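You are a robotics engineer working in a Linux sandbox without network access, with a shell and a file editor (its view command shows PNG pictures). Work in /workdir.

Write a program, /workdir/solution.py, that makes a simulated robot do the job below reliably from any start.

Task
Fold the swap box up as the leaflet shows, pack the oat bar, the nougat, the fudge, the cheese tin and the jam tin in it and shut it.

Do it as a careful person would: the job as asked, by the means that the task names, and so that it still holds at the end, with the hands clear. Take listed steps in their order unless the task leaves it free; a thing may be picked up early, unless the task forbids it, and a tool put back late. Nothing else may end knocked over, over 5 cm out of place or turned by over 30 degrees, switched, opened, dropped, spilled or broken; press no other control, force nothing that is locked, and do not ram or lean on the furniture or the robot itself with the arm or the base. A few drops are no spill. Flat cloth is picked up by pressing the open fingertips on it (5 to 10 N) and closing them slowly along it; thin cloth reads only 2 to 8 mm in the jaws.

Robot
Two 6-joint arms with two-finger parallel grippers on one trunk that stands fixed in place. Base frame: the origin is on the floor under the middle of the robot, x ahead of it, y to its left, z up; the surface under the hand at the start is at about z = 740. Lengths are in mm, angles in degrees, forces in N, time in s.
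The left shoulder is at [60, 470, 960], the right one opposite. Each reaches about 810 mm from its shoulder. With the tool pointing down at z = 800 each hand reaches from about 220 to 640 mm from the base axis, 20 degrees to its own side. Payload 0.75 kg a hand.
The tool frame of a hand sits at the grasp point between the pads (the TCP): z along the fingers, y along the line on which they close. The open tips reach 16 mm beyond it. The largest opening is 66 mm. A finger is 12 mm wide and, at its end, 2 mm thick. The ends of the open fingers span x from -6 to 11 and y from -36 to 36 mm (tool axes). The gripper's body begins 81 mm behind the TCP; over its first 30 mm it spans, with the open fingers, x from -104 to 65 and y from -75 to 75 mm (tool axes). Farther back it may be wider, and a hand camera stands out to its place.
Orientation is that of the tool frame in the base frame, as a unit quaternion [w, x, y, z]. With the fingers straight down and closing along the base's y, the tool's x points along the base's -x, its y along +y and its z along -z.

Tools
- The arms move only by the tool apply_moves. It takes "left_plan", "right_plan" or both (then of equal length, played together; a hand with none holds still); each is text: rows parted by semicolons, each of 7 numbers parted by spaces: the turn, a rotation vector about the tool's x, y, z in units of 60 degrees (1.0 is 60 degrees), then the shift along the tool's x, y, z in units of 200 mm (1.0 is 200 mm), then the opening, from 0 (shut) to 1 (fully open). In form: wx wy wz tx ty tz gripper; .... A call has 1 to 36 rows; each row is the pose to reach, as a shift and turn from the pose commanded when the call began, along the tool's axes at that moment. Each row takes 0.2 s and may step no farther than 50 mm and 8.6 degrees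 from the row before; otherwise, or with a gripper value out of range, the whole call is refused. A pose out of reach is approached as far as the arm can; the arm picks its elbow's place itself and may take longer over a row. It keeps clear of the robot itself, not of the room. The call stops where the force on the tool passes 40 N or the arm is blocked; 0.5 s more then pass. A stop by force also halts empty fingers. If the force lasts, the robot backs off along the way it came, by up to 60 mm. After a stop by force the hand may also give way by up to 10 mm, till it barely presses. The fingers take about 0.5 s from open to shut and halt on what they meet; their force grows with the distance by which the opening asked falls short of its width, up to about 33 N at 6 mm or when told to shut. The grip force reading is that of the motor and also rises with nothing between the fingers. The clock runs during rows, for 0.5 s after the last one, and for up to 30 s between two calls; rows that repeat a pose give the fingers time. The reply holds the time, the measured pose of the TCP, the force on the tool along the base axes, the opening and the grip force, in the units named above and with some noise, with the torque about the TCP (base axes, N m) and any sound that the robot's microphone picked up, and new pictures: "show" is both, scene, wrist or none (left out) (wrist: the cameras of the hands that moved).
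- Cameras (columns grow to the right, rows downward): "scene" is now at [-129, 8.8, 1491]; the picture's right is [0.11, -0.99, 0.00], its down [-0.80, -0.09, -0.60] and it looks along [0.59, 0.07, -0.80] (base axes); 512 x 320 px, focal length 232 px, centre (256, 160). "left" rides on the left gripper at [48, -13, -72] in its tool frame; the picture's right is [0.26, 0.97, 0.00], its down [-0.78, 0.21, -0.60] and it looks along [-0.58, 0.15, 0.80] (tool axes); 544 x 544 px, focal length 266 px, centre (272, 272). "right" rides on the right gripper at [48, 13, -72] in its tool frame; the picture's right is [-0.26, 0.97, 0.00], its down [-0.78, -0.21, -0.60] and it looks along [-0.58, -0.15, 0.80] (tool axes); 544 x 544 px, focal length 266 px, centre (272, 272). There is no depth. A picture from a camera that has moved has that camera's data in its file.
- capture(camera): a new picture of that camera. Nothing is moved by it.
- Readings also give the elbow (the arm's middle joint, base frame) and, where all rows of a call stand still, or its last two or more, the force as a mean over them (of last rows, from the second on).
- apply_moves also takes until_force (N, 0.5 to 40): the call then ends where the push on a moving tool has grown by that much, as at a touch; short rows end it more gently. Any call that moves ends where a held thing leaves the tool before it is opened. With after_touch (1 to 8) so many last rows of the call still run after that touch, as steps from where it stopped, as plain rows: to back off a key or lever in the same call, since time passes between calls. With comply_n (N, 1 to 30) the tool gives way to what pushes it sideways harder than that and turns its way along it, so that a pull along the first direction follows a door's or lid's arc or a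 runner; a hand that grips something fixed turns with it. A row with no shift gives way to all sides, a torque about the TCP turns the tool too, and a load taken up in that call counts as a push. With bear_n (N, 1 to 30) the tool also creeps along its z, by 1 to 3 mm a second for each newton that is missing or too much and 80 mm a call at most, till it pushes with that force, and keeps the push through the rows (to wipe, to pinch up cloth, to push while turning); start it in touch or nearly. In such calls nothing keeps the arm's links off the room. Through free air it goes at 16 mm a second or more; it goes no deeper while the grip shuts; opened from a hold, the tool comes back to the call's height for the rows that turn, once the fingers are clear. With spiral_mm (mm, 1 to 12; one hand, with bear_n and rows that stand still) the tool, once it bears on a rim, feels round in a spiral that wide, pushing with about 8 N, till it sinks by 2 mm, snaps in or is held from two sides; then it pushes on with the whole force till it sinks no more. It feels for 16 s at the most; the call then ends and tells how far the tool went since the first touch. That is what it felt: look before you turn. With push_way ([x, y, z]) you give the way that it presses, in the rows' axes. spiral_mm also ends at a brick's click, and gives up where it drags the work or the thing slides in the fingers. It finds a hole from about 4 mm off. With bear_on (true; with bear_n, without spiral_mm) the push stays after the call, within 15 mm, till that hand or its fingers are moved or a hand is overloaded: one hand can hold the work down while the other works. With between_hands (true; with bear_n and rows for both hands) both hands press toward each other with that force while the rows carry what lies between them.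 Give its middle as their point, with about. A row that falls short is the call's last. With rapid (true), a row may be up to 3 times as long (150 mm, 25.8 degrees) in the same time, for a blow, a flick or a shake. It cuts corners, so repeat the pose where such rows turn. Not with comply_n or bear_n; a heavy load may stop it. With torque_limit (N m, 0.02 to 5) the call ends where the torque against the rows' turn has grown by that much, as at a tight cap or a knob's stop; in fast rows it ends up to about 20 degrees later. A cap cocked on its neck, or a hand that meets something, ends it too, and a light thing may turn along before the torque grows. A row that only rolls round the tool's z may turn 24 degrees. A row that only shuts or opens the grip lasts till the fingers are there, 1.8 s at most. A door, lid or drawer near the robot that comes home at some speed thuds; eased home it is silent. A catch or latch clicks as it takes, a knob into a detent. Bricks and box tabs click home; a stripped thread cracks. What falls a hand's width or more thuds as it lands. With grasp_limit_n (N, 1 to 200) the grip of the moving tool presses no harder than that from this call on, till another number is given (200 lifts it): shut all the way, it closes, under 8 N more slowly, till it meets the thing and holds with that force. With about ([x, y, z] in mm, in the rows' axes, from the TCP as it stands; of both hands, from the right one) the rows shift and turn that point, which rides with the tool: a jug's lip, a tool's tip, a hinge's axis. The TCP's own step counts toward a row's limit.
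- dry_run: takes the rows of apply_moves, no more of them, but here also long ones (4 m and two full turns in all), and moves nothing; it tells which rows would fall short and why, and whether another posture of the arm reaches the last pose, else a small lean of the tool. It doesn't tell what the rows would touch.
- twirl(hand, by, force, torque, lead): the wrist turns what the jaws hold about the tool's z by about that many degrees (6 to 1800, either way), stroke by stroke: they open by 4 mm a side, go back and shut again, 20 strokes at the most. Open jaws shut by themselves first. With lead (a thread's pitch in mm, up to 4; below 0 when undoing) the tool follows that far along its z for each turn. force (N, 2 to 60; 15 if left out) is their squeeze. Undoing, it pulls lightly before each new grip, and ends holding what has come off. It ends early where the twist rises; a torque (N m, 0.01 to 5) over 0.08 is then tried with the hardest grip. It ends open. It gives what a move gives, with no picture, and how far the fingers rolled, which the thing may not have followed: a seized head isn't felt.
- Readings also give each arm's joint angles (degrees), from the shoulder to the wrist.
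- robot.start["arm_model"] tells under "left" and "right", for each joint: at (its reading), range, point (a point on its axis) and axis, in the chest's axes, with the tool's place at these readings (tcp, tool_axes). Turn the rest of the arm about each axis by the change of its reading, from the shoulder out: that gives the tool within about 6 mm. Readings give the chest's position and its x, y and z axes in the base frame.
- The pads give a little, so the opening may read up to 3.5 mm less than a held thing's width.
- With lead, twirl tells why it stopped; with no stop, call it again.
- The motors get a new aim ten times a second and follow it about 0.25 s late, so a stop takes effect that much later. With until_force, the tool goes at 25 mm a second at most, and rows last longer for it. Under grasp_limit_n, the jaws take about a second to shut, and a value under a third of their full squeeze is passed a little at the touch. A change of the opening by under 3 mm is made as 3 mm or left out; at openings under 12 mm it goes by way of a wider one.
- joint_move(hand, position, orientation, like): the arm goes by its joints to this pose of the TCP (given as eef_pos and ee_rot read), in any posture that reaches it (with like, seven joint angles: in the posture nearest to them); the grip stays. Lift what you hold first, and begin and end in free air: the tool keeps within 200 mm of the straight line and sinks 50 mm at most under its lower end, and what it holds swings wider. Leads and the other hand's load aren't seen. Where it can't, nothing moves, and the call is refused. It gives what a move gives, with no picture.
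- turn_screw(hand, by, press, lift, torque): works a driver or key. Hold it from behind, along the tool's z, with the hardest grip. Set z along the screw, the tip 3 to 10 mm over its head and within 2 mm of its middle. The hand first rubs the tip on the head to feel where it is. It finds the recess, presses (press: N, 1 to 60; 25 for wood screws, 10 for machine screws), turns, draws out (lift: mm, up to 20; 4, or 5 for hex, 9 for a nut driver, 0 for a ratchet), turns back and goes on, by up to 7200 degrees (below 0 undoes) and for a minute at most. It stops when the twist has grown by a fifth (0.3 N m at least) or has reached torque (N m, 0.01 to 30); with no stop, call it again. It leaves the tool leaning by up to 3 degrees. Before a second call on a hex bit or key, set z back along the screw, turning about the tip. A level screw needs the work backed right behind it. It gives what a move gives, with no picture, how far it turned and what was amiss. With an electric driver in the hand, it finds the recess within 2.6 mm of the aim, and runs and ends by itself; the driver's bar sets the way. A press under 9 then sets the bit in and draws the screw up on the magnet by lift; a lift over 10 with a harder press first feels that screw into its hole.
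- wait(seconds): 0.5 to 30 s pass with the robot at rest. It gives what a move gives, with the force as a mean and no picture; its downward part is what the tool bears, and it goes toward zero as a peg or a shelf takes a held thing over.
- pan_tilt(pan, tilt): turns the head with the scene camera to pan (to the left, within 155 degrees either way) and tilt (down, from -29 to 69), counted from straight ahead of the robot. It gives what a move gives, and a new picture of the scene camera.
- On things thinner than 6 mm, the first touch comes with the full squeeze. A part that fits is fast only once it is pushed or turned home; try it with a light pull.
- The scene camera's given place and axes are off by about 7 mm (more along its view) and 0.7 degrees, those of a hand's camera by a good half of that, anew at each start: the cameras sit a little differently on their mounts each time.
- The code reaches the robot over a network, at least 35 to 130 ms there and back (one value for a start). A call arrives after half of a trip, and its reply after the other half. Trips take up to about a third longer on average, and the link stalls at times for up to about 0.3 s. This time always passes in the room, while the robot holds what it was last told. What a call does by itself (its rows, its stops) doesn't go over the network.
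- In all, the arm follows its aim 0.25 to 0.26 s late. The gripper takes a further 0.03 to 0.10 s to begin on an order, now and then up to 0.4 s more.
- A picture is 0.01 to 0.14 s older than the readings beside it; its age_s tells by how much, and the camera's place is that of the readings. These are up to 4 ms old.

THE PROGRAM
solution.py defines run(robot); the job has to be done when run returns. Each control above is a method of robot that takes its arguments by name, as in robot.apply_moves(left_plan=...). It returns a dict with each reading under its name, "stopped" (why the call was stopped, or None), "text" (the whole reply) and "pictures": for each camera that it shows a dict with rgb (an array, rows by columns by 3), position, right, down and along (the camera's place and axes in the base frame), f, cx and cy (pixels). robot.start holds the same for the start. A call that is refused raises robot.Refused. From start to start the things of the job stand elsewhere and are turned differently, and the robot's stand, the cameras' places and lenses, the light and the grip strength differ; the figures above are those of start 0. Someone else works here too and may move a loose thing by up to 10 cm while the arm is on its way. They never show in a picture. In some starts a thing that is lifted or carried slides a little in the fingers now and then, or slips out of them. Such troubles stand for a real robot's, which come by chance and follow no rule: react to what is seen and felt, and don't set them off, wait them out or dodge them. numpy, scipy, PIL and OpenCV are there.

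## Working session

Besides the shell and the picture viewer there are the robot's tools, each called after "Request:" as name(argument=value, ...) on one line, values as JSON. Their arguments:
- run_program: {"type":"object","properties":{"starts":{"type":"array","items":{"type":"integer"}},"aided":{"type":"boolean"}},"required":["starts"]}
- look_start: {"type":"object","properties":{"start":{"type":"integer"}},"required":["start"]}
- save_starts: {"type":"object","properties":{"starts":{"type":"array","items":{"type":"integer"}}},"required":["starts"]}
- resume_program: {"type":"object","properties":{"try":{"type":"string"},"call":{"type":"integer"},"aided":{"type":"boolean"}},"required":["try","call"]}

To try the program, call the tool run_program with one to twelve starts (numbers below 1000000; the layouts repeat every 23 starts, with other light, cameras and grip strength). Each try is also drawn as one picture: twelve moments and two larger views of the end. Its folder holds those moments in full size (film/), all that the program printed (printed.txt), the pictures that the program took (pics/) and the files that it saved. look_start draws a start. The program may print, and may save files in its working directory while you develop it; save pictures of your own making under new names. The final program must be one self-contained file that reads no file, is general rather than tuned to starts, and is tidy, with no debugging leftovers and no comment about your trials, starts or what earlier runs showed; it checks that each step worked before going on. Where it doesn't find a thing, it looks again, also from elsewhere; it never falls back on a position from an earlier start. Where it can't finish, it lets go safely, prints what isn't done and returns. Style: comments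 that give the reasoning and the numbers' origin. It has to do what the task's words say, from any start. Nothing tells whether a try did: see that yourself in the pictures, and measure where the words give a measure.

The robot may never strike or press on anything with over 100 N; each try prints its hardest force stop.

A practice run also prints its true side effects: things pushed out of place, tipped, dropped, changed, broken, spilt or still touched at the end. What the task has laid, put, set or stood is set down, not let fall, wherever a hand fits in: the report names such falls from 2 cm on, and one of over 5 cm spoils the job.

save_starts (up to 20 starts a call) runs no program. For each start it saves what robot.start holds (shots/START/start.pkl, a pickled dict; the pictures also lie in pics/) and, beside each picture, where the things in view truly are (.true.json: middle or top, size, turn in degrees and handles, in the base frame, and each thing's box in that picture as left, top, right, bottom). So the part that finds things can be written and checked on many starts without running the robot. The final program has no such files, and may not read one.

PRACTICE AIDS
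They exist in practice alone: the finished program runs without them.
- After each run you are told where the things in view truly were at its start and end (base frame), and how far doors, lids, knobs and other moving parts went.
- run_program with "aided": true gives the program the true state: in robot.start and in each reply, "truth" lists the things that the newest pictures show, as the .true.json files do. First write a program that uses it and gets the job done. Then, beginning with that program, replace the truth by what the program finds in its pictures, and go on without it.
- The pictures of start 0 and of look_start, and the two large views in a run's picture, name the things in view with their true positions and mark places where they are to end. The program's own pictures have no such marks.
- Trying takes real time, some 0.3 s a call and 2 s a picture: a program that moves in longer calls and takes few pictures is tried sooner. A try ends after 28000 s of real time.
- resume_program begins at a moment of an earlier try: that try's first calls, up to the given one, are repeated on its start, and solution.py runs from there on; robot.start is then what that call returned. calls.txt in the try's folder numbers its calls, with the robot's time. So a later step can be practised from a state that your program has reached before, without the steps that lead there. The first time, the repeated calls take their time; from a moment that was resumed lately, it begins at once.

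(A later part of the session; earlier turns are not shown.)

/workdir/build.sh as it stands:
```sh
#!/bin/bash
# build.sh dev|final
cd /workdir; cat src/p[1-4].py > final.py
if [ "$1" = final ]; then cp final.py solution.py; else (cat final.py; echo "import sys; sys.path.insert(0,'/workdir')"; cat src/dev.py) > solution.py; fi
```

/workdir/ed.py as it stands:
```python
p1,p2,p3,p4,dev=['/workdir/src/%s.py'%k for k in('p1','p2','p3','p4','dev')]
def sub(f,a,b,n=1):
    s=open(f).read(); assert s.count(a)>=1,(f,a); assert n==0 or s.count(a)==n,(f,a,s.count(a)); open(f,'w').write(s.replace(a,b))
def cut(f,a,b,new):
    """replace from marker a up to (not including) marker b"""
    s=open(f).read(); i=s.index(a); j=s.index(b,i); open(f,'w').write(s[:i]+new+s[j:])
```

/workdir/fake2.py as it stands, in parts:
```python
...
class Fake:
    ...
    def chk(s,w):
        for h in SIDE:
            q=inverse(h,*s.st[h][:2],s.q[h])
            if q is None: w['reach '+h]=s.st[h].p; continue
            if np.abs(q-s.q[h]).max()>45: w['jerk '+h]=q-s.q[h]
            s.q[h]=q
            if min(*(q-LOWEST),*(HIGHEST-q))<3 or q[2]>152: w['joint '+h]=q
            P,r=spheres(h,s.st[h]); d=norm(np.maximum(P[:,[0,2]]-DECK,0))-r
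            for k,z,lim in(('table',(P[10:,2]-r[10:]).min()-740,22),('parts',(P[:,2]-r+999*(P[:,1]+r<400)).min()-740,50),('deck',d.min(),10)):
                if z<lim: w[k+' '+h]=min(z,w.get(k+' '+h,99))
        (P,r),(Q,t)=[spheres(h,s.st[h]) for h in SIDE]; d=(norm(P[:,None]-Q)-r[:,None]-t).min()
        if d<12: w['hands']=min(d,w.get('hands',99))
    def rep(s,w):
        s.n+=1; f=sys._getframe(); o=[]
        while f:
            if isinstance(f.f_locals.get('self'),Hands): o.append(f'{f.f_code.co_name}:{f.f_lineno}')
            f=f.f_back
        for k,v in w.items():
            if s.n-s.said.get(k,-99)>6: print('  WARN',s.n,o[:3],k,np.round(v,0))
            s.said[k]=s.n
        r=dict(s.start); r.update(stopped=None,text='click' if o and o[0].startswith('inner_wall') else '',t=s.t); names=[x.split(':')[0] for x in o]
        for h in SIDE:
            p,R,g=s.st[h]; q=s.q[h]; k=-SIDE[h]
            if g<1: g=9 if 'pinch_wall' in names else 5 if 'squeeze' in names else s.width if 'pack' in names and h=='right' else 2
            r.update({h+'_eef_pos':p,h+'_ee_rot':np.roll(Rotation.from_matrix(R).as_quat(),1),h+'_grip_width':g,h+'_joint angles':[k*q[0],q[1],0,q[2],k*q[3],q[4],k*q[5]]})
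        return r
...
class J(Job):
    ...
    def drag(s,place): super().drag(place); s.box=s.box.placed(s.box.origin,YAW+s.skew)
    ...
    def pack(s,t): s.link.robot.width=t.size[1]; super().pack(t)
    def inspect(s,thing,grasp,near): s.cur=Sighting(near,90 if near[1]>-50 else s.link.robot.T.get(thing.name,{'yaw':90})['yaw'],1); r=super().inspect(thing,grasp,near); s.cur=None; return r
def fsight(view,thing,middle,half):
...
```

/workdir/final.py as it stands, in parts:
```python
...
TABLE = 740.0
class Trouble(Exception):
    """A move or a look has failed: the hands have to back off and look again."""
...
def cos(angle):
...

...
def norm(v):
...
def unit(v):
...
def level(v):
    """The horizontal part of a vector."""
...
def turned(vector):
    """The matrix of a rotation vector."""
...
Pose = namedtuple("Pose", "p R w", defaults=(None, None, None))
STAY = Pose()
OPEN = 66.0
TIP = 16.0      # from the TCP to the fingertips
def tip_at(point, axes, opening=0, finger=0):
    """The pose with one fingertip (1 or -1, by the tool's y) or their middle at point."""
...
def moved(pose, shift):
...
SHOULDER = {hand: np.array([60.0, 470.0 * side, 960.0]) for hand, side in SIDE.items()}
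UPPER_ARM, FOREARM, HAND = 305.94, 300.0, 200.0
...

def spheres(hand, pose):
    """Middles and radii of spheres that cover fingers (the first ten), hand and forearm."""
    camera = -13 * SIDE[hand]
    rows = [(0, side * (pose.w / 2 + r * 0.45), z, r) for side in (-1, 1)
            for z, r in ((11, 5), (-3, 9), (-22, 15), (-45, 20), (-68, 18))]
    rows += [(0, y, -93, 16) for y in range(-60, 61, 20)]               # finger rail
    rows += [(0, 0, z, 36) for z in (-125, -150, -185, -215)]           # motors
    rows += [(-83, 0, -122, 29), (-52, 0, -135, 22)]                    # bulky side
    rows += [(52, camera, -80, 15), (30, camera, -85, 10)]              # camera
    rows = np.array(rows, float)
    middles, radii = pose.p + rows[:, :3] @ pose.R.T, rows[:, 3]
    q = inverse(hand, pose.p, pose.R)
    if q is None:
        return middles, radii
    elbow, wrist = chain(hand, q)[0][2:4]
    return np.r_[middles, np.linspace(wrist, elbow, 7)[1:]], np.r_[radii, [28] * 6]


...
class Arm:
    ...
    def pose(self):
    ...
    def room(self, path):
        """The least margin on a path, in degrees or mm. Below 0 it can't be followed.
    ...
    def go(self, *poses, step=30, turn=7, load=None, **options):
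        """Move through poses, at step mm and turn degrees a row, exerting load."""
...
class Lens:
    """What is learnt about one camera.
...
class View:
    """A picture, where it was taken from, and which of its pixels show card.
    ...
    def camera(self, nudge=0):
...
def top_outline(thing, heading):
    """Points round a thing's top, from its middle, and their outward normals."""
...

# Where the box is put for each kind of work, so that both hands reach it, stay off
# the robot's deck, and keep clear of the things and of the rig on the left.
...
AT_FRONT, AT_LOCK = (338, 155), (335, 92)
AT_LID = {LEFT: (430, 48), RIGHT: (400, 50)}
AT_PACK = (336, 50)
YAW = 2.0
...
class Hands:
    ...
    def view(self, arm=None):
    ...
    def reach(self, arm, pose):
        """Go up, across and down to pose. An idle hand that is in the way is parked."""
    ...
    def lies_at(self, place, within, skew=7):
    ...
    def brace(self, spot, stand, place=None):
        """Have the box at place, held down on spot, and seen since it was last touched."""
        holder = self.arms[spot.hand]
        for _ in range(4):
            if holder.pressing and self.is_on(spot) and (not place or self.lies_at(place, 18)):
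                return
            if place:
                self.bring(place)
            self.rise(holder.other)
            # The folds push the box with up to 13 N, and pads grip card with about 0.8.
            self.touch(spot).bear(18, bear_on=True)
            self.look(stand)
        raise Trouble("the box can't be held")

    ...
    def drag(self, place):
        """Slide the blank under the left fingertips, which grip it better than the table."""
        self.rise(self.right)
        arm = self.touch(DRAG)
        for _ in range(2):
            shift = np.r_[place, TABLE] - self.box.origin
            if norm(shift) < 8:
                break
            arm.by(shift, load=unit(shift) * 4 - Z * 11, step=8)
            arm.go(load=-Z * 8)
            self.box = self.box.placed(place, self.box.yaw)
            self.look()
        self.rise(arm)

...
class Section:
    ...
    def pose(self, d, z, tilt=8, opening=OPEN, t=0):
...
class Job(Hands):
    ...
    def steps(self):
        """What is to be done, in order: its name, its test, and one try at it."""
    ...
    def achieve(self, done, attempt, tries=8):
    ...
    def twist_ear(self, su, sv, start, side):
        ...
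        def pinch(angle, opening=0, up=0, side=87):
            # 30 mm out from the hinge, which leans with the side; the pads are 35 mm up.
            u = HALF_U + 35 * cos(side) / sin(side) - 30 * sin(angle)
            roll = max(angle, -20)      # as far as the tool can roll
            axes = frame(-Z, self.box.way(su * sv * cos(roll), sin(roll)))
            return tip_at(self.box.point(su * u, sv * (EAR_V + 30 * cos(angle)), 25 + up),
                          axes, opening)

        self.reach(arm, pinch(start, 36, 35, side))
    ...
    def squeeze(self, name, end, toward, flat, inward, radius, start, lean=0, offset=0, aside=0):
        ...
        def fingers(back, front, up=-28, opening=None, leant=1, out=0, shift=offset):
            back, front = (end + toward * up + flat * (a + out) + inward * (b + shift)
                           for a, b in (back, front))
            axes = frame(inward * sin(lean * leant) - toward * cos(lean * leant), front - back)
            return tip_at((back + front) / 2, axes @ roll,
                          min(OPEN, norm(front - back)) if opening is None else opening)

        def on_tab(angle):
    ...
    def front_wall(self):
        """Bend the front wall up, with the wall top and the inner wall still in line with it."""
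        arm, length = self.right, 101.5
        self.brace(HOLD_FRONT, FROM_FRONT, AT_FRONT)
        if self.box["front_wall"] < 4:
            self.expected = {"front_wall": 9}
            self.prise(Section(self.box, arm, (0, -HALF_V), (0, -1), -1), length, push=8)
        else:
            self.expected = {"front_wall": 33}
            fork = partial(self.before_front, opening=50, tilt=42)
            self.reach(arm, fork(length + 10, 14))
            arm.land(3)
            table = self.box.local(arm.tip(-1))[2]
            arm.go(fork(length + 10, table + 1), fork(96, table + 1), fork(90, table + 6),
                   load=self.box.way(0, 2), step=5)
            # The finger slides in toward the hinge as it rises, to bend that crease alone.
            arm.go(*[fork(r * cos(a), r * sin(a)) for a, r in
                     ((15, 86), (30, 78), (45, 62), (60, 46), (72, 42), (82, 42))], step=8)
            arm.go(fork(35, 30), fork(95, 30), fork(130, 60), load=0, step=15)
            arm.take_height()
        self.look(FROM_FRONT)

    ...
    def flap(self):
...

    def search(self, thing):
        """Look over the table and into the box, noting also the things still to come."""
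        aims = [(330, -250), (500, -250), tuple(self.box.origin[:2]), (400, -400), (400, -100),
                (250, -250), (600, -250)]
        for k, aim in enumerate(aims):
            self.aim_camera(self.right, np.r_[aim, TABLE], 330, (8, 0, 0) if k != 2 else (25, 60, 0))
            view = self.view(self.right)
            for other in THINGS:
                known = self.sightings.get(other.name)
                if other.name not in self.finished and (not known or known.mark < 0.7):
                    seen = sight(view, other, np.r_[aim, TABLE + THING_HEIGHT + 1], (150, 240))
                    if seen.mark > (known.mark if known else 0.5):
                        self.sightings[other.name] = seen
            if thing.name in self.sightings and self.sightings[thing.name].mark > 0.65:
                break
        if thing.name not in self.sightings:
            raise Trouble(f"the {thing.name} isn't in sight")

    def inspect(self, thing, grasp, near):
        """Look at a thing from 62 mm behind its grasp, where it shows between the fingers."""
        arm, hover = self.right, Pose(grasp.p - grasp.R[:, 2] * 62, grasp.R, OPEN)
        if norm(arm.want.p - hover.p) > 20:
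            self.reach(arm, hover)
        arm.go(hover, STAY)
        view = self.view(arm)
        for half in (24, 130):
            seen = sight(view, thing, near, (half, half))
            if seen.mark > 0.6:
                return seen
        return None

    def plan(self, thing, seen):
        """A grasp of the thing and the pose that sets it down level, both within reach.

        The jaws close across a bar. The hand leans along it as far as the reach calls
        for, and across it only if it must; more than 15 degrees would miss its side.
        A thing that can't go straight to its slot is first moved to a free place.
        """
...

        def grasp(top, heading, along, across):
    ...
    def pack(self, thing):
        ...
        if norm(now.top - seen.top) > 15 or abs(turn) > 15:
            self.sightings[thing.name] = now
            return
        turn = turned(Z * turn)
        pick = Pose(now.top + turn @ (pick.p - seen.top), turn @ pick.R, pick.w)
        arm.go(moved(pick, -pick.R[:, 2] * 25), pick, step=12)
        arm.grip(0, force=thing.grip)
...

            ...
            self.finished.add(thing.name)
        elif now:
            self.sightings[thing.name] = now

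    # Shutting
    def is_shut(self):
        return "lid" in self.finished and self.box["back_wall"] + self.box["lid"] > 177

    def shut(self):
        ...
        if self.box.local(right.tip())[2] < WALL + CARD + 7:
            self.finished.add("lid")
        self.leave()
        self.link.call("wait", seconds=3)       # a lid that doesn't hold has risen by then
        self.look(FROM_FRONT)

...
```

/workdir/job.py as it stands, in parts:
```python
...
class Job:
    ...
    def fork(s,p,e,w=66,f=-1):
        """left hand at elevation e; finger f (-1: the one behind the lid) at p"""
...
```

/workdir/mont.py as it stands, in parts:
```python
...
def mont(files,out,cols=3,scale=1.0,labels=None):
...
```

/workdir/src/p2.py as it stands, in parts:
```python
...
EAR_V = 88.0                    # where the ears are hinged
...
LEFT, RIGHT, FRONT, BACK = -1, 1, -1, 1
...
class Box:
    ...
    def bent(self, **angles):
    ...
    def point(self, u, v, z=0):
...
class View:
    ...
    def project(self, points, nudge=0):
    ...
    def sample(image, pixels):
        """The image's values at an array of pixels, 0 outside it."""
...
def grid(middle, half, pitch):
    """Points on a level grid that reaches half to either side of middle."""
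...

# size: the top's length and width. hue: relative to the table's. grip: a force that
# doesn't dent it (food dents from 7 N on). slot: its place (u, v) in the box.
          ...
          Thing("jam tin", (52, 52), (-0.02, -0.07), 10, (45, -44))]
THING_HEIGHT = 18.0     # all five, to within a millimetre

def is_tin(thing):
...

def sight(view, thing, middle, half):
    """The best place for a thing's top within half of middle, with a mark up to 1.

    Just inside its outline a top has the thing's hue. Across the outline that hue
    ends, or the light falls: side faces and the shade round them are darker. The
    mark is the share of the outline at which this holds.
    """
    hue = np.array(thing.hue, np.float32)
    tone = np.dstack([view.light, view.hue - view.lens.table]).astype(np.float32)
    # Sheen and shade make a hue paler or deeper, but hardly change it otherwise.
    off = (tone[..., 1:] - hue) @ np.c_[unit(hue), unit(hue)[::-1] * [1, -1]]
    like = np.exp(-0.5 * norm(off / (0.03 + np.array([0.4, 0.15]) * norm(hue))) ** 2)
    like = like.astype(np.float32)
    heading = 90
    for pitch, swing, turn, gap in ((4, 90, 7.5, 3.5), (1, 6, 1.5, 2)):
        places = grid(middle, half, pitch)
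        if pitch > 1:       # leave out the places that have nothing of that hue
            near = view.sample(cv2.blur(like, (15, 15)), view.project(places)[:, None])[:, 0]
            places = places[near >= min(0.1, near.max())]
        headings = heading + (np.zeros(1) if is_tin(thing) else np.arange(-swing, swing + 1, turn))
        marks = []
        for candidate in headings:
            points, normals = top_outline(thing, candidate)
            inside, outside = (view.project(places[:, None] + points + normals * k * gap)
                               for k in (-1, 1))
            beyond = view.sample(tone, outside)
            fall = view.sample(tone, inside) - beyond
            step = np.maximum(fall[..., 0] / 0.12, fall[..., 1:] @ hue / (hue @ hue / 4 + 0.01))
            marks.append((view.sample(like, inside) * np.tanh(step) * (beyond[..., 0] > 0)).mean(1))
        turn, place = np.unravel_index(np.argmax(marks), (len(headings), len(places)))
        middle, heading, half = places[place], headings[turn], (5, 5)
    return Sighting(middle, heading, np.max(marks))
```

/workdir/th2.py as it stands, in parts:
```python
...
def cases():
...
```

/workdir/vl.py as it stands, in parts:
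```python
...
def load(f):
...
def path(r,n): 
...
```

View /tmp/m.png

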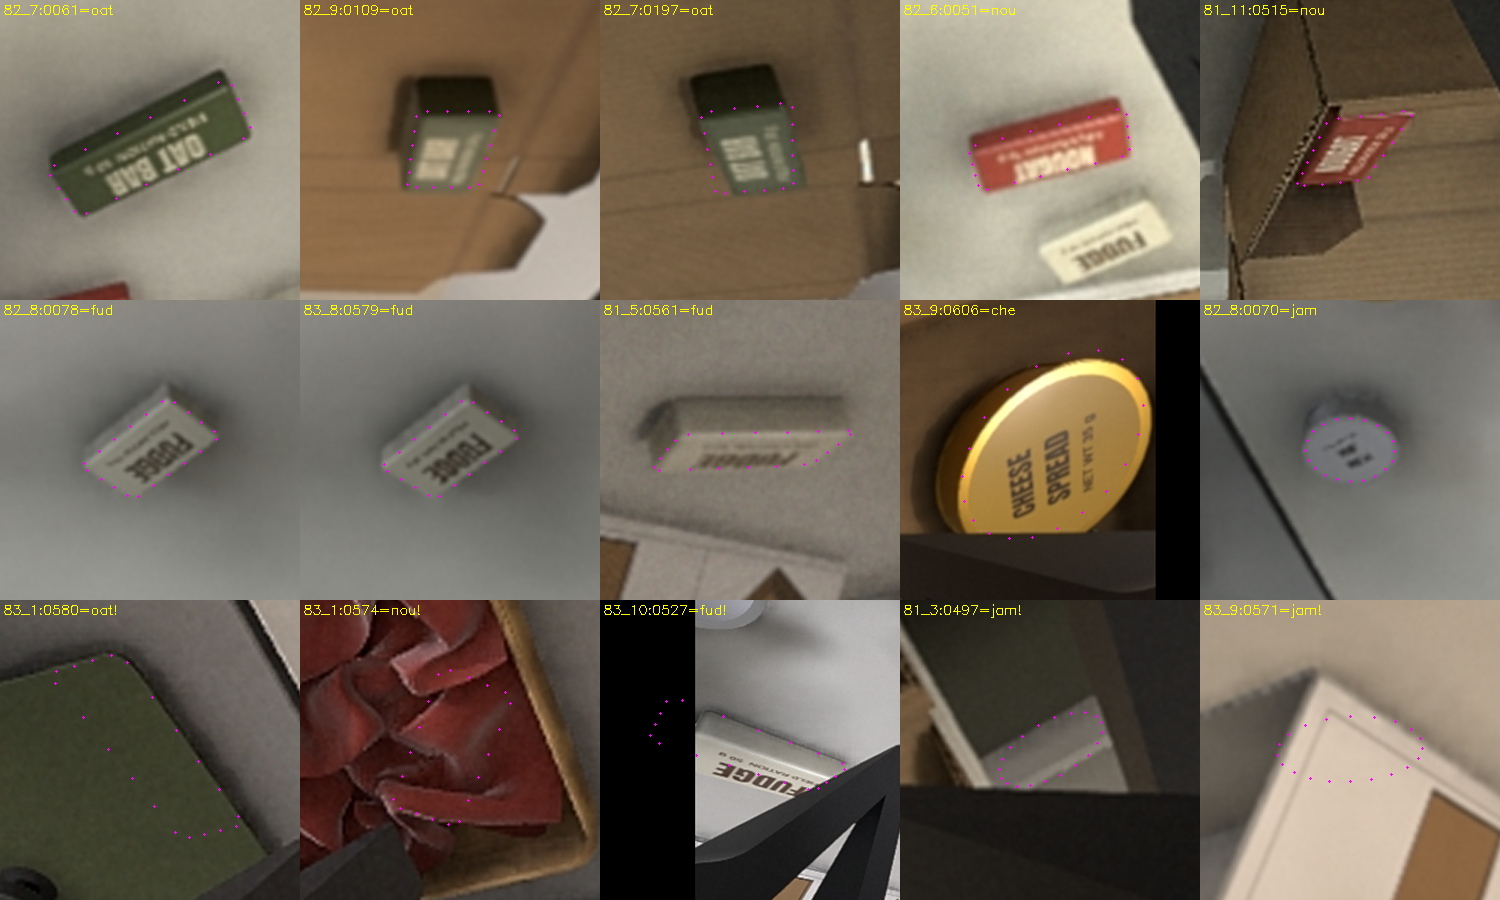

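```bash
cd /workdir; export OMP_NUM_THREADS=1; python3 - <<'E'
from ed import *
cut(p2,"# size: the top's length","THING_HEIGHT =",'''# size: the top's length and width. hue: relative to the table's. ink: 1 for light
# print, -1 for dark. grip: a force that doesn't dent it (food dents from 7 N on).
# slot: its place (u, v) in the box. The bars go side by side at the back and the tins
# in front of them, which leaves 15 mm along the sides for the wings and 10 mm along
# the front for the flap.
Thing = namedtuple("Thing", "name size hue ink grip slot")
Sighting = namedtuple("Sighting", "top heading mark")
THINGS = [Thing("oat bar", (92, 34), (-0.08, 0.30), 1, 5, (-57, 35)),
          Thing("nougat", (80, 32), (0.70, 0.13), 1, 5, (57, 36)),
          Thing("fudge", (70, 40), (0.02, 0.06), -1, 5, (0, 42)),
          Thing("cheese tin", (52, 52), (0.16, 0.70), -1, 10, (-45, -44)),
          Thing("jam tin", (52, 52), (-0.02, -0.06), -1, 10, (45, -44))]
''')
sub(p2,'''    like = np.exp(-0.5 * norm(off / (0.03 + np.array([0.4, 0.15]) * norm(hue))) ** 2)
    like = like.astype(np.float32)
''','''    like = np.exp(-0.5 * norm(off / (0.06 + np.array([0.45, 0.12]) * norm(hue))) ** 2)
    like = like.astype(np.float32)
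    # Print is made of strokes under 6 mm wide.
    stroke = int(6 * view.focus / norm(middle - view.eye)) | 1
    strokes = cv2.morphologyEx(view.light * thing.ink, cv2.MORPH_TOPHAT, np.ones((stroke, stroke)))
    printed = np.clip(cv2.blur(strokes, (4 * stroke, 4 * stroke)) / 0.08, 0, 1)
''')
sub(p2,'''        turn, place = np.unravel_index(np.argmax(marks), (len(headings), len(places)))
        middle, heading, half''','''        marks = np.array(marks) * view.sample(printed, view.project(places)[:, None])[:, 0]
        turn, place = np.unravel_index(np.argmax(marks), marks.shape)
        middle, heading, half''')
E
./build.sh dev; time python3 th2.py
```

```text
223 views
oat bar  41 med 0.90 low 82_7:0061=0.76 82_0:0051=0.83 81_5:0540=0.84 | err [2.2 5. ] 2.0
oat bar box 39 med 0.75 low 82_9:0109=0.07 82_7:0151=0.08 82_7:0197=0.09 | err [1.4 5.4] 6.0
    false 81_5:0617=0.29@334,86 81_11:0562=0.28@336,84 83_1:0543=0.27@432,-242 83_9:0606=0.26@327,79
nougat  67 med 0.91 low 82_6:0051=0.31 82_6:0059=0.32 82_9:0092=0.35 | err [2.2 8.1] 3.0
nougat box 24 med 0.91 low 83_8:0602=0.37 83_8:0575=0.43 81_11:0515=0.61 | err [1.2 2.8] 1.0
    false 83_1:0574=0.71@430,-529 83_8:0577=0.51@554,-568 83_8:0604=0.40@550,-574 83_1:0580=0.36@483,-490
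fudge  56 med 0.81 low 82_9:0173=0.23 82_9:0179=0.24 83_9:0538=0.24 | err [ 2.2 17.1] 64.0
fudge box 19 med 0.98 low 83_8:0602=0.48 83_8:0595=0.73 83_1:0565=0.80 | err [1.  2.2] 1.0
    false 83_10:0527=0.64@483,-252 82_10:0054=0.57@225,-209 82_8:0209=0.52@464,-81 81_5:0557=0.51@488,-144
cheese tin  61 med 0.96 low 83_10:0599=0.67 83_10:0557=0.69 83_8:0608=0.72 | err [2. 5.] 0
cheese tin box 12 med 0.84 low 83_9:0606=0.66 81_3:0578=0.66 81_5:0617=0.72 | err [1.4 3.2] 0
    false 83_1:0552=0.46@279,101 83_1:0589=0.42@278,109 83_1:0572=0.41@279,109 81_11:0507=0.41@285,96
jam tin  76 med 0.88 low 82_9:0069=0.31 82_9:0173=0.31 83_9:0566=0.32 | err [1.4 5.1] 0
jam tin box 6 med 0.88 low 83_9:0606=0.87 81_11:0562=0.88 81_5:0617=0.88 | err [1.2 3.2] 0
    false 83_8:0555=0.41@214,215 82_4:0122=0.41@459,-217 81_3:0521=0.41@340,-410 83_9:0538=0.40@410,-411
real	2m0.805s
user	3m42.174s
sys	0m0.824s
```

```bash
cd /workdir; export OMP_NUM_THREADS=1; cat > /tmp/t.py <<'E'
import sys; sys.path.insert(0,'/workdir')
import pickle,numpy as np,th,cv2
from final import *
C=pickle.load(open('/tmp/cases.pkl','rb')); S={}
for f,(n,p,q,pr),L,mid,half,vis in C:
    l=Lens(n); l.errors,l.card,l.table=L; v=View(l,p,q,pr); tone=np.dstack([v.light,v.hue-v.lens.table]).astype(np.float32)
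    for name,t in th.TH.items():
        x=vis[name]
        if not(x and x[1]<.06 and x[0][2]<5 and x[3]<450): continue
        pts,nr=top_outline(t,x[0][1]); ring=np.median(v.sample(tone,v.project(x[0][0]+pts-4*nr)[None])[0],0)
        mid=np.concatenate([pts*k for k in(.15,.3,.45)]); m=v.sample(tone,v.project(x[0][0]+mid)[None])[0]
        S.setdefault(name,[]).append(np.r_[m.mean(0)-ring,np.clip(t.ink*(m[:,0]-ring[0]),0,None).mean()])
np.set_printoptions(precision=2)
for k,v in S.items():
    v=np.array(v); print(k,[np.percentile(v[:,j],(0,5,50,100)) for j in range(4)])
E
python3 /tmp/t.py; python3 tv.py 82_9:0173=fud 82_9:0069=jam 83_8:0602=fud '82_10:0054=fud!' '82_8:0209=fud!' '81_5:0557=fud!' '83_1:0552=che!' '82_4:0122=jam!' '83_9:0538=jam!' '83_1:0574=nou!'
```

```text
oat bar [array([0.07, 0.27, 0.5 , 0.73]), array([0.01, 0.02, 0.07, 0.11]), array([-0.25, -0.2 , -0.14, -0.01]), array([0.26, 0.33, 0.51, 0.73])]
cheese tin [array([-0.6 , -0.52, -0.29,  0.06]), array([-0.06, -0.04,  0.01,  0.04]), array([-0.35, -0.22, -0.02,  0.08]), array([0.06, 0.15, 0.29, 0.6 ])]
jam tin [array([-0.51, -0.45, -0.22, -0.14]), array([0.  , 0.  , 0.01, 0.03]), array([-0.  ,  0.  ,  0.01,  0.05]), array([0.14, 0.15, 0.22, 0.51])]
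nougat [array([0.22, 0.3 , 0.49, 0.75]), array([-0.6 , -0.56, -0.45, -0.17]), array([-0.09, -0.08, -0.03,  0.02]), array([0.31, 0.36, 0.49, 0.75])]
fudge [array([-0.73, -0.59, -0.35, -0.1 ]), array([0.02, 0.03, 0.06, 0.17]), array([0.01, 0.02, 0.04, 0.15]), array([0.18, 0.25, 0.36, 0.73])]
```

View /tmp/m.png

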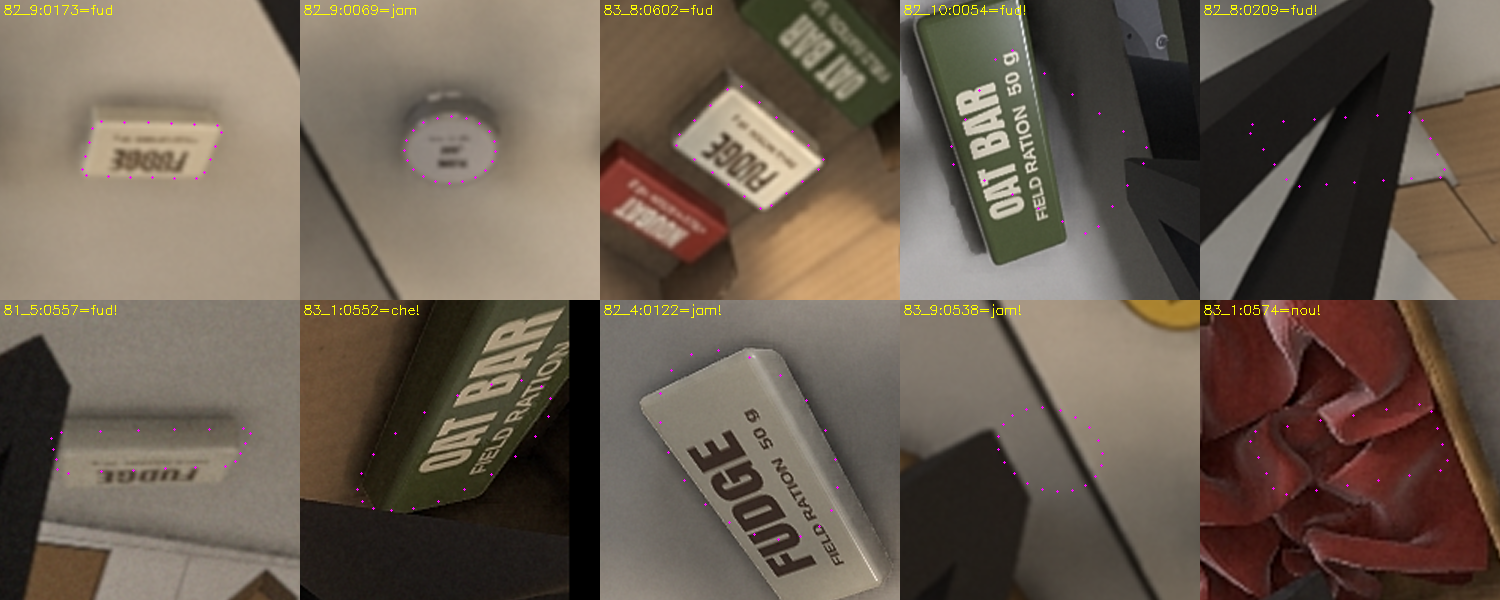

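```bash
cd /workdir; export OMP_NUM_THREADS=1; python3 - <<'E'
from ed import *
cut(p2,"# size: the top's length","THING_HEIGHT =",'''# size: the top's length and width. hue: relative to the table's. ink: how the print in
# the top's middle changes light and hue. grip: a force that doesn't dent it (food
# dents from 7 N on). slot: its place (u, v) in the box. The bars go side by side at
# the back and the tins in front of them, which leaves 15 mm along the sides for the
# wings and 10 mm along the front for the flap.
Thing = namedtuple("Thing", "name size hue ink grip slot")
Sighting = namedtuple("Sighting", "top heading mark")
THINGS = [Thing("oat bar", (92, 34), (-0.08, 0.30), (0.5, 0, 0), 5, (-57, 35)),
          Thing("nougat", (80, 32), (0.70, 0.13), (0.1, -0.5, 0), 5, (57, 36)),
          Thing("fudge", (70, 40), (0.02, 0.06), (-0.35, 0, 0), 5, (0, 42)),
          Thing("cheese tin", (52, 52), (0.16, 0.70), (-0.2, 0, 0), 10, (-45, -44)),
          Thing("jam tin", (52, 52), (-0.02, -0.06), (-0.22, 0, 0), 10, (45, -44))]
''')
s=open(p2).read(); i=s.index("def sight(")
open(p2,'w').write(s[:i]+'''def sight(view, thing, middle, half):
    """The best place for a thing's top within half of middle, with a mark up to 1.

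    Just inside its outline a top has the thing's hue. Across the outline that hue
    ends, or the light falls: side faces and the shade round them are darker. The
    mark is the share of the outline at which this holds, provided that there is
    print in the middle.
    """
    hue, ink = np.array(thing.hue), np.array(thing.ink)
    tone = np.dstack([view.light, view.hue - view.lens.table]).astype(np.float32)
    # Sheen and shade make a hue paler or deeper, but hardly change it otherwise.
    off = (tone[..., 1:] - hue) @ np.c_[unit(hue), unit(hue)[::-1] * [1, -1]]
    like = np.exp(-0.5 * norm(off / (0.05 + np.array([0.45, 0.12]) * norm(hue))) ** 2)
    if ink[0] < 0:      # dark print is on a light label, and the fingers are grey too
        like *= view.light > np.percentile(view.light, 90) - 1.3
    like = like.astype(np.float32)

    def marks(places, heading, gap):
        points, normals = top_outline(thing, heading)
        inside, outside = (view.project(places[:, None] + points + normals * k * gap)
                           for k in (-1, 1))
        rim, beyond = view.sample(tone, inside), view.sample(tone, outside)
        fall = rim - beyond
        step = np.maximum(fall[..., 0] / 0.12, fall[..., 1:] @ hue / (hue @ hue / 4 + 0.01))
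        outline = view.sample(like, inside) * np.tanh(step) * (beyond[..., 0] > 0)
        core = view.project(places[:, None] + np.r_[points[::2] * 0.2, points[1::2] * 0.4])
        printed = (view.sample(tone, core) - np.median(rim, 1)[:, None]) @ ink / (ink @ ink)
        return outline.mean(1) * np.clip(2.5 * np.clip(printed, 0, 1.5).mean(1), 0, 1)

    heading = 90
    for pitch, swing, turn, gap in ((4, 90, 7.5, 3.5), (1, 6, 1.5, 2)):
        places = grid(middle, half, pitch)
        if pitch > 1:       # leave out the places that have nothing of that hue
            near = view.sample(cv2.blur(like, (15, 15)), view.project(places)[:, None])[:, 0]
            places = places[near >= min(0.1, near.max())]
        headings = heading + (np.zeros(1) if is_tin(thing) else np.arange(-swing, swing + 1, turn))
        table = np.array([marks(places, candidate, gap) for candidate in headings])
        turn, place = np.unravel_index(table.argmax(), table.shape)
        middle, heading, half = places[place], headings[turn], (5, 5)
    return Sighting(middle, heading, table.max())
''')
E
./build.sh dev; time python3 th2.py
```

```text
223 views
oat bar  41 med 0.89 low 82_7:0061=0.74 82_0:0051=0.83 83_8:0525=0.83 | err [2.2 5. ] 2.0
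oat bar box 39 med 0.74 low 82_9:0109=0.38 82_7:0197=0.39 82_7:0151=0.39 | err [1.4 5.4] 5.0
    false 82_9:0094=0.30@629,-478 83_1:0570=0.30@559,-486 83_0:0574=0.28@218,-384 81_11:0528=0.28@331,-389
nougat  67 med 0.91 low 82_6:0051=0.67 82_7:0051=0.67 82_9:0092=0.72 | err [2.2 7.8] 2.0
nougat box 24 med 0.90 low 81_11:0515=0.62 83_1:0572=0.82 83_1:0589=0.83 | err [1.  3.2] 1.0
    false 83_1:0574=0.61@446,-535 83_8:0577=0.52@514,-531 83_8:0604=0.50@508,-531 82_6:0057=0.49@517,-569
fudge  56 med 0.79 low 81_5:0561=0.50 82_7:0057=0.54 82_8:0078=0.56 | err [2.2 4.5] 2.0
fudge box 19 med 0.97 low 83_8:0595=0.68 83_1:0565=0.75 83_1:0589=0.76 | err [1.  2.2] 1.0
    false 83_10:0527=0.56@464,-242 82_10:0078=0.55@464,-244 82_10:0051=0.53@219,-374 83_10:0539=0.50@218,-373
cheese tin  61 med 0.95 low 83_10:0599=0.32 83_10:0557=0.43 83_1:0617=0.68 | err [2.  7.2] 0
cheese tin box 12 med 0.83 low 83_9:0606=0.65 81_3:0578=0.66 81_5:0617=0.71 | err [1.4 3.2] 0
    false 81_11:0550=0.25@364,-487 83_1:0539=0.24@275,82 83_1:0565=0.24@324,104 81_3:0495=0.23@416,-486
jam tin  76 med 0.87 low 82_8:0070=0.65 82_8:0130=0.66 83_8:0670=0.66 | err [1.4 5.1] 0
jam tin box 6 med 0.87 low 83_9:0606=0.86 81_5:0617=0.87 81_11:0562=0.87 | err [1.2 3.2] 0
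    false 83_9:0584=0.42@470,-326 82_9:0086=0.41@202,311 82_9:0072=0.40@227,-75 82_8:0074=0.38@205,301
real	3m22.325s
user	6m12.295s
sys	0m0.803s
```

```bash
cd /workdir; export OMP_NUM_THREADS=1; python3 - <<'E'
from ed import *
sub(p2,"(0.16, 0.70), (-0.2, 0, 0)","(0.16, 0.70), (-0.1, 0, 0)")
cut(p3,"# Where the box is put for each kind","AT_LID =",'''# Where the box is put for each kind of work, so that both hands reach it and stay off
# the robot's deck. The open blank is 551 mm long, and there are about 600 mm between
# the things on the right and the camera rig's parts on the left.
AT_SIDE = {LEFT: (412, 108), RIGHT: (356, 108)}
AT_EARS = {LEFT: (412, 108), RIGHT: (328, 110)}
AT_FRONT, AT_LOCK = (334, 110), (335, 88)
''')
sub(p3,'''        for _ in range(4):
            if abs(self.box.yaw - YAW) > 6:
                self.swing()
            elif not self.lies_at(place, 11):
                self.drag(place)
''','''        for _ in range(4):
            if abs(self.box.yaw - YAW) > 5:
                self.swing()
            elif not self.lies_at(place, 9):
                self.drag(place)
        if not self.lies_at(place, 16):
            raise Trouble("the blank won't go to its place")
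''')
sub(p3,"(not place or self.lies_at(place, 18))","(not place or self.lies_at(place, 16))")
sub(p3,"if norm(shift) < 8:","if norm(shift) < 7:")
sub(p1,'''def spheres(hand, pose):''','''def stretched(hand, pose):
    """The pose, leant about its fingertips if that keeps the wrist within 585 mm."""
    out = level(pose.p - pose.R[:, 2] * HAND - SHOULDER[hand])
    lean = np.degrees(max(0, norm(out) - 585) / (HAND + TIP))
    return tip_at(pose.p + pose.R[:, 2] * TIP, turned(np.cross(unit(out), Z) * lean) @ pose.R, pose.w)


def spheres(hand, pose):''')
sub(p4,'''            return tip_at(self.box.point(su * u, sv * (EAR_V + 30 * cos(angle)), 25 + up),
                          axes, opening)
''','''            point = self.box.point(su * u, sv * (EAR_V + 30 * cos(angle)), 25 + up)
            return stretched(arm.hand, tip_at(point, axes, opening))
''')
sub(p4,'''            return tip_at((back + front) / 2, axes @ roll,
                          min(OPEN, norm(front - back)) if opening is None else opening)
''','''            opening = min(OPEN, norm(front - back)) if opening is None else opening
            return stretched(arm.hand, tip_at((back + front) / 2, axes @ roll, opening))
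''')
sub(p4,"opening=50, tilt=42)","opening=50, tilt=38)")
sub(p4,"fork(length + 10, 14)","fork(length + 7, 14)")
sub(p4,"fork(length + 10, table + 1)","fork(length + 7, table + 1)")
# things
cut(p4,"    def inspect(","    def plan(",'''    def inspect(self, thing, grasp, near):
        """Look at a thing from 62 mm behind its grasp, where it shows between the fingers."""
        arm, hover = self.right, Pose(grasp.p - grasp.R[:, 2] * 62, grasp.R, OPEN)
        if norm(arm.want.p - hover.p) > 20:
            self.reach(arm, hover)
        # Glare on a label moves off it when the camera moves.
        for shift in (0, Z * 40 + unit(level(SHOULDER[arm.hand] - hover.p)) * Y * 60):
            arm.go(moved(hover, shift), STAY)
            view = self.view(arm)
            for half in (24, 130):
                seen = sight(view, thing, near, (half, half))
                if seen.mark > 0.6:
                    return seen
        return None

''')
sub(p4,'''        if thing.name not in self.sightings:
            self.search(thing)
''','''        if not self.is_sighted(thing):
            self.search(thing)
''')
sub(p4,'''                known = self.sightings.get(other.name)
                if other.name not in self.finished and (not known or known.mark < 0.7):
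                    seen = sight(view, other, np.r_[aim, TABLE + THING_HEIGHT + 1], (150, 240))
                    if seen.mark > (known.mark if known else 0.5):
                        self.sightings[other.name] = seen
            if thing.name in self.sightings and self.sightings[thing.name].mark > 0.65:
                break
''','''                known = self.sightings.get(other.name)
                if other.name not in self.finished and not self.is_sighted(other):
                    seen = sight(view, other, np.r_[aim, TABLE + THING_HEIGHT + 1], (150, 240))
                    if seen.mark > (known.mark if known else 0.45):
                        self.sightings[other.name] = seen
            if self.is_sighted(thing):
                break
''')
sub(p4,'''    def search(self, thing):''','''    def is_sighted(self, thing):
        """Other things and their shadows get marks of up to 0.6."""
        return thing.name in self.sightings and self.sightings[thing.name].mark > 0.65

    def search(self, thing):''')
sub(p4,"            self.sightings[thing.name] = now\n            return\n","            self.sightings[thing.name] = now._replace(mark=1)\n            return\n")
sub(p4,"        elif now:\n            self.sightings[thing.name] = now\n","        elif now:\n            self.sightings[thing.name] = now._replace(mark=1)\n")
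sub(p4,"        arm.go(moved(pick, -pick.R[:, 2] * 25), pick, step=12)","        arm.go(moved(pick, -pick.R[:, 2] * 45), pick, step=12)")
# shut
sub(p4,'''"lid" in self.finished and self.box["back_wall"] + self.box["lid"] > 177''','''"lid" in self.finished and self.box["lid"] > 90 and self.box["flap"] > 70''')
sub(p4,'''            self.finished.add("lid")
''','''            self.finished.add("lid")
            self.box = self.box.bent(**self.expected)
            del self.expected["back_wall"]
''')
sub('/workdir/fake2.py',"999*(P[:,1]+r<400)).min()-740,50)","999*(P[:,1]+r<470)).min()-740,95)")
E
./build.sh dev; for s in 0 6 17; do for k in 0 5 -5; do echo == $s $k; python3 fake2.py $s $k 2>&1 | cut -c1-160 | head -14; done; done
```

```text
== 0 0
  WARN 408 ['reach:1183', 'wing:1598', 'achieve:1388'] parts left 95.0
  WARN 449 ['wing:1599', 'achieve:1388'] parts left 90.0
  WARN 468 ['flap:1764', 'achieve:1388'] parts left 94.0
  WARN 564 ['reach:1183', 'swing_lid:1948', 'shut:1917'] parts left 71.0
calls 600 t 1076
== 0 5
  WARN 112 ['prise:1438', 'side:1414', 'achieve:1388'] hands 10.0
  WARN 405 ['reach:1183', 'wing:1598', 'achieve:1388'] parts left 95.0
  WARN 446 ['wing:1599', 'achieve:1388'] parts left 90.0
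  WARN 465 ['flap:1764', 'achieve:1388'] parts left 94.0
  WARN 561 ['reach:1183', 'swing_lid:1948', 'shut:1917'] parts left 71.0
calls 597 t 1070
== 0 -5
  WARN 410 ['reach:1183', 'wing:1598', 'achieve:1388'] parts left 95.0
  WARN 451 ['wing:1599', 'achieve:1388'] parts left 90.0
  WARN 470 ['flap:1764', 'achieve:1388'] parts left 94.0
  WARN 566 ['reach:1183', 'swing_lid:1948', 'shut:1917'] parts left 71.0
calls 602 t 1075
== 6 0
  WARN 408 ['reach:1183', 'wing:1598', 'achieve:1388'] parts left 95.0
  WARN 449 ['wing:1599', 'achieve:1388'] parts left 90.0
  WARN 468 ['flap:1764', 'achieve:1388'] parts left 94.0
  WARN 564 ['reach:1183', 'swing_lid:1948', 'shut:1917'] parts left 71.0
calls 600 t 1077
== 6 5
  WARN 112 ['prise:1438', 'side:1414', 'achieve:1388'] hands 10.0
  WARN 405 ['reach:1183', 'wing:1598', 'achieve:1388'] parts left 95.0
  WARN 446 ['wing:1599', 'achieve:1388'] parts left 90.0
  WARN 465 ['flap:1764', 'achieve:1388'] parts left 94.0
  WARN 561 ['reach:1183', 'swing_lid:1948', 'shut:1917'] parts left 71.0
calls 597 t 1071
== 6 -5
  WARN 409 ['reach:1183', 'wing:1598', 'achieve:1388'] parts left 95.0
  WARN 450 ['wing:1599', 'achieve:1388'] parts left 90.0
  WARN 469 ['flap:1764', 'achieve:1388'] parts left 94.0
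  WARN 565 ['reach:1183', 'swing_lid:1948', 'shut:1917'] parts left 71.0
calls 601 t 1074
== 17 0
  WARN 408 ['reach:1183', 'wing:1598', 'achieve:1388'] parts left 95.0
  WARN 449 ['wing:1599', 'achieve:1388'] parts left 90.0
  WARN 468 ['flap:1764', 'achieve:1388'] parts left 94.0
  WARN 564 ['reach:1183', 'swing_lid:1948', 'shut:1917'] parts left 71.0
calls 600 t 1072
== 17 5
  WARN 112 ['prise:1438', 'side:1414', 'achieve:1388'] hands 10.0
  WARN 405 ['reach:1183', 'wing:1598', 'achieve:1388'] parts left 95.0
  WARN 446 ['wing:1599', 'achieve:1388'] parts left 90.0
  WARN 465 ['flap:1764', 'achieve:1388'] parts left 94.0
  WARN 561 ['reach:1183', 'swing_lid:1948', 'shut:1917'] parts left 71.0
calls 597 t 1066
== 17 -5
  WARN 410 ['reach:1183', 'wing:1598', 'achieve:1388'] parts left 95.0
  WARN 451 ['wing:1599', 'achieve:1388'] parts left 90.0
  WARN 470 ['flap:1764', 'achieve:1388'] parts left 94.0
  WARN 566 ['reach:1183', 'swing_lid:1948', 'shut:1917'] parts left 71.0
calls 602 t 1070
```

```bash
cd /workdir; export OMP_NUM_THREADS=1; python3 - <<'E'
import vl,glob,cv2,numpy as np
from final import *
from mont import mont
d=vl.load(glob.glob('runs/083_start7/looks/*cal.pkl')[0]); ims=[]
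for k,v in enumerate(d['V']):
    c=v.project(np.array([440,505,775.])); eye,ax=v.camera()
    if (np.array([440,505,775.])-eye)@ax[:,2]<50 or not(np.abs(c-v.centre)<v.centre-20).all(): continue
    z=5; im=cv2.warpAffine(d['shots'][k][1]['rgb'][:,:,::-1].copy(),np.array([[z,0,250-c[0]*z],[0,z,250-c[1]*z]]),(500,500),flags=cv2.INTER_CUBIC)
    for x,y in((420,485),(465,485)):
        for h in range(0,101,10):
            q=(v.project(np.array([x,y,740.+h]))-c)*z+250; cv2.circle(im,tuple(q.round().astype(int).tolist()),3 if h%50==0 else 1,(0,0,255),-1)
    ims.append(im)
mont(ims[:6],'/tmp/m.png',3,0.8,[str(i) for i in range(len(ims))][:6])
E
```

```text
(no output)
```

View /tmp/m.png

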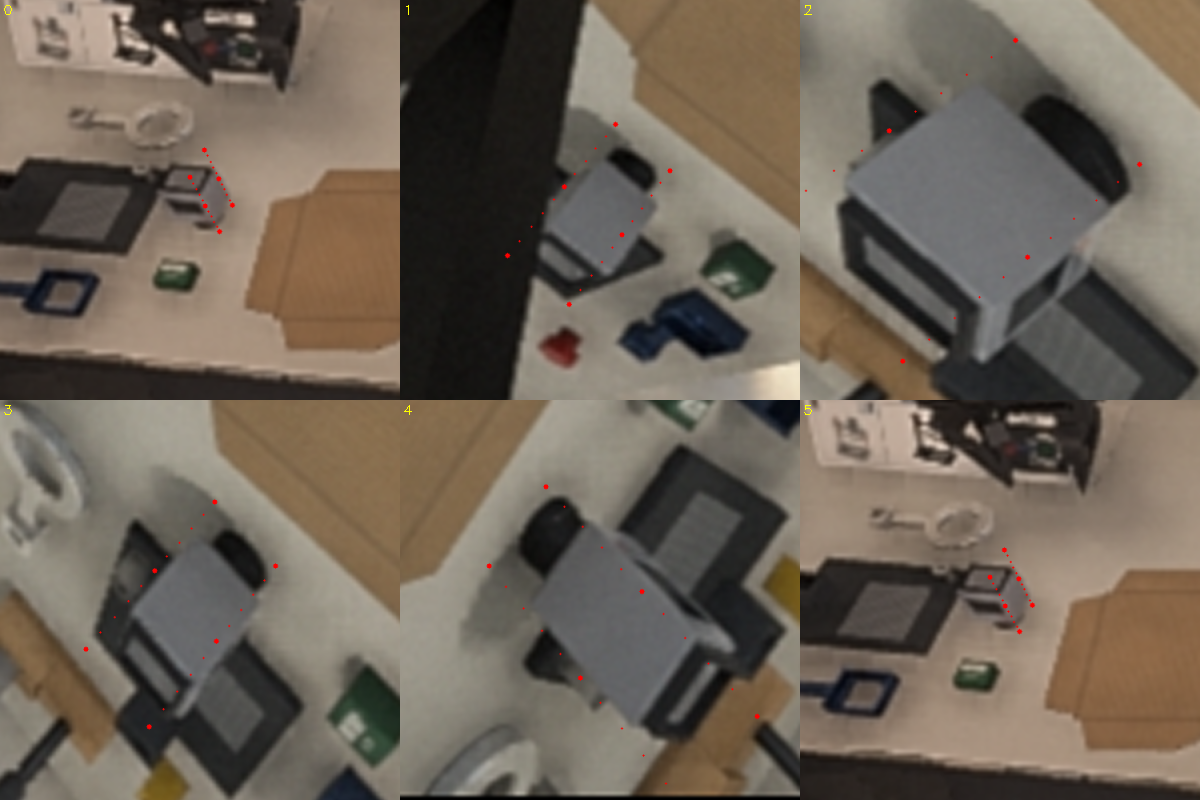

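```bash
cd /workdir; export OMP_NUM_THREADS=1; python3 - <<'E'
from ed import *
f='/workdir/fake2.py'
sub(f,"('parts',(P[:,2]-r+999*(P[:,1]+r<470)).min()-740,95)","('parts',(norm(P-np.clip(P,[335,475,0],[485,600,822]))-r).min(),25)")
sub(f,"if s.n-s.said.get(k,-99)>6:","if s.n-s.said.get(k,-99)>6 or k[:5]=='parts':")
E
for k in 0 5 ; do python3 fake2.py 0 $k 2>&1 | cut -c1-160 | head -24; done; grep -n "self.reach(left, moved(first" final.py
```

```text
  WARN 408 ['reach:1183', 'wing:1598', 'achieve:1388'] parts left 23.0
  WARN 409 ['wing:1599', 'achieve:1388'] parts left 12.0
  WARN 410 ['wing:1600', 'achieve:1388'] parts left 18.0
  WARN 411 ['wing:1601', 'achieve:1388'] parts left 10.0
  WARN 412 ['wing:1602', 'achieve:1388'] parts left 1.0
  WARN 417 ['reach:1183', 'squeeze:1567', 'wing:1605'] parts left 20.0
  WARN 418 ['squeeze:1568', 'wing:1605', 'achieve:1388'] parts left 9.0
  WARN 423 ['squeeze:1578', 'wing:1605', 'achieve:1388'] parts left 22.0
  WARN 451 ['wing:1601', 'achieve:1388'] parts left 5.0
  WARN 452 ['wing:1602', 'achieve:1388'] parts left 6.0
  WARN 458 ['squeeze:1568', 'wing:1605', 'achieve:1388'] parts left 17.0
  WARN 468 ['flap:1764', 'achieve:1388'] parts left 12.0
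  WARN 469 ['flap:1765', 'achieve:1388'] parts left 12.0
  WARN 564 ['reach:1183', 'swing_lid:1948', 'shut:1917'] parts left 13.0
  WARN 565 ['swing_lid:1949', 'shut:1917', 'achieve:1388'] parts left 16.0
  WARN 566 ['swing_lid:1950', 'shut:1917', 'achieve:1388'] parts left 22.0
calls 600 t 1076
  WARN 112 ['prise:1438', 'side:1414', 'achieve:1388'] hands 10.0
  WARN 405 ['reach:1183', 'wing:1598', 'achieve:1388'] parts left 23.0
  WARN 406 ['wing:1599', 'achieve:1388'] parts left 12.0
  WARN 407 ['wing:1600', 'achieve:1388'] parts left 18.0
  WARN 408 ['wing:1601', 'achieve:1388'] parts left 10.0
  WARN 409 ['wing:1602', 'achieve:1388'] parts left 1.0
  WARN 414 ['reach:1183', 'squeeze:1567', 'wing:1605'] parts left 20.0
  WARN 415 ['squeeze:1568', 'wing:1605', 'achieve:1388'] parts left 9.0
  WARN 420 ['squeeze:1578', 'wing:1605', 'achieve:1388'] parts left 22.0
  WARN 448 ['wing:1601', 'achieve:1388'] parts left 5.0
  WARN 449 ['wing:1602', 'achieve:1388'] parts left 6.0
  WARN 455 ['squeeze:1568', 'wing:1605', 'achieve:1388'] parts left 17.0
  WARN 465 ['flap:1764', 'achieve:1388'] parts left 12.0
  WARN 466 ['flap:1765', 'achieve:1388'] parts left 12.0
  WARN 561 ['reach:1183', 'swing_lid:1948', 'shut:1917'] parts left 13.0
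  WARN 562 ['swing_lid:1949', 'shut:1917', 'achieve:1388'] parts left 16.0
  WARN 563 ['swing_lid:1950', 'shut:1917', 'achieve:1388'] parts left 22.0
calls 597 t 1070
1948:        self.reach(left, moved(first, box.way(0, 55, 15)))
```

```bash
cd /workdir; export OMP_NUM_THREADS=1; python3 - <<'E'
from ed import *
f='/workdir/fake2.py'
sub(f,"""        (P,r),(Q,t)=""","""            c=norm(P-np.clip(P,[335,475,0],[485,600,822]))-r
            if 'why' in sys.argv and c.min()<12: print('     ',s.n+1,c.argmin(),c.min().round(),P[c.argmin()],s.st[h].R[:,0].round(1)*10)
        (P,r),(Q,t)=""")
E
python3 fake2.py 0 0 why 2>&1 | grep -v WARN | awk '{k=$1; if(!(k in m)||$3<m[k]){m[k]=$3;l[k]=$0}} END{for(k in l)print l[k]}' | sort
```

```text
      411 21 10.0 [477. 470. 861.] [ 0. -5.  9.]
      412 21 1.0 [482. 470. 852.] [-0. -5.  9.]
      418 16 9.0 [473. 460. 842.] [-7. -3.  6.]
      451 21 5.0 [329. 463. 853.] [-1. -5.  9.]
      452 21 6.0 [331. 464. 855.] [-2. -5.  9.]
calls 600 t 1076
```

```bash
cd /workdir; export OMP_NUM_THREADS=1; cat > /tmp/t.py <<'E'
import sys; sys.path.insert(0,'/workdir')
import fake2; from fake2 import *
class K(J):
    def best_roll(s,arm,path):
        o=[]
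        for roll in(np.eye(3),turned(Z*180)):
            r=[Pose(p,R@roll,w) for p,R,w in path]; body=min((m[10:,2]-q[10:]).min() for m,q in(spheres(arm.hand,p) for p in r))
            o.append(np.array([arm.room(r),arm.gap(r),body-TABLE]))
        x=super().best_roll(arm,path); print(list(s.expected)[-1],*o,int(x[0,0]<0)); return x
f=Fake(0); job=fake2.job=K(f)
for name,done,attempt in job.steps():
    job.achieve(done,attempt,4)
    if name=='flap': break
E
python3 /tmp/t.py | grep -v WARN
```

```text
left_back_ear [ 33.  43. 101.] [ -9.  83. 101.] 0
left_front_ear [ 14.  62. 101.] [ 14.  62. 101.] 0
right_back_ear [ 24.  97. 101.] [ 24.  59. 101.] 0
right_front_ear [-12.  53. 101.] [ -0.  53. 100.] 1
right_wing [ -4. 210.  78.] [ 22. 210.  78.] 1
right_wing [-12. 196.  79.] [ 19. 196.  73.] 1
left_wing [ 24. 206.  78.] [-75. 206.  78.] 0
left_wing [  5. 193.  73.] [ 22. 193.  81.] 1
```

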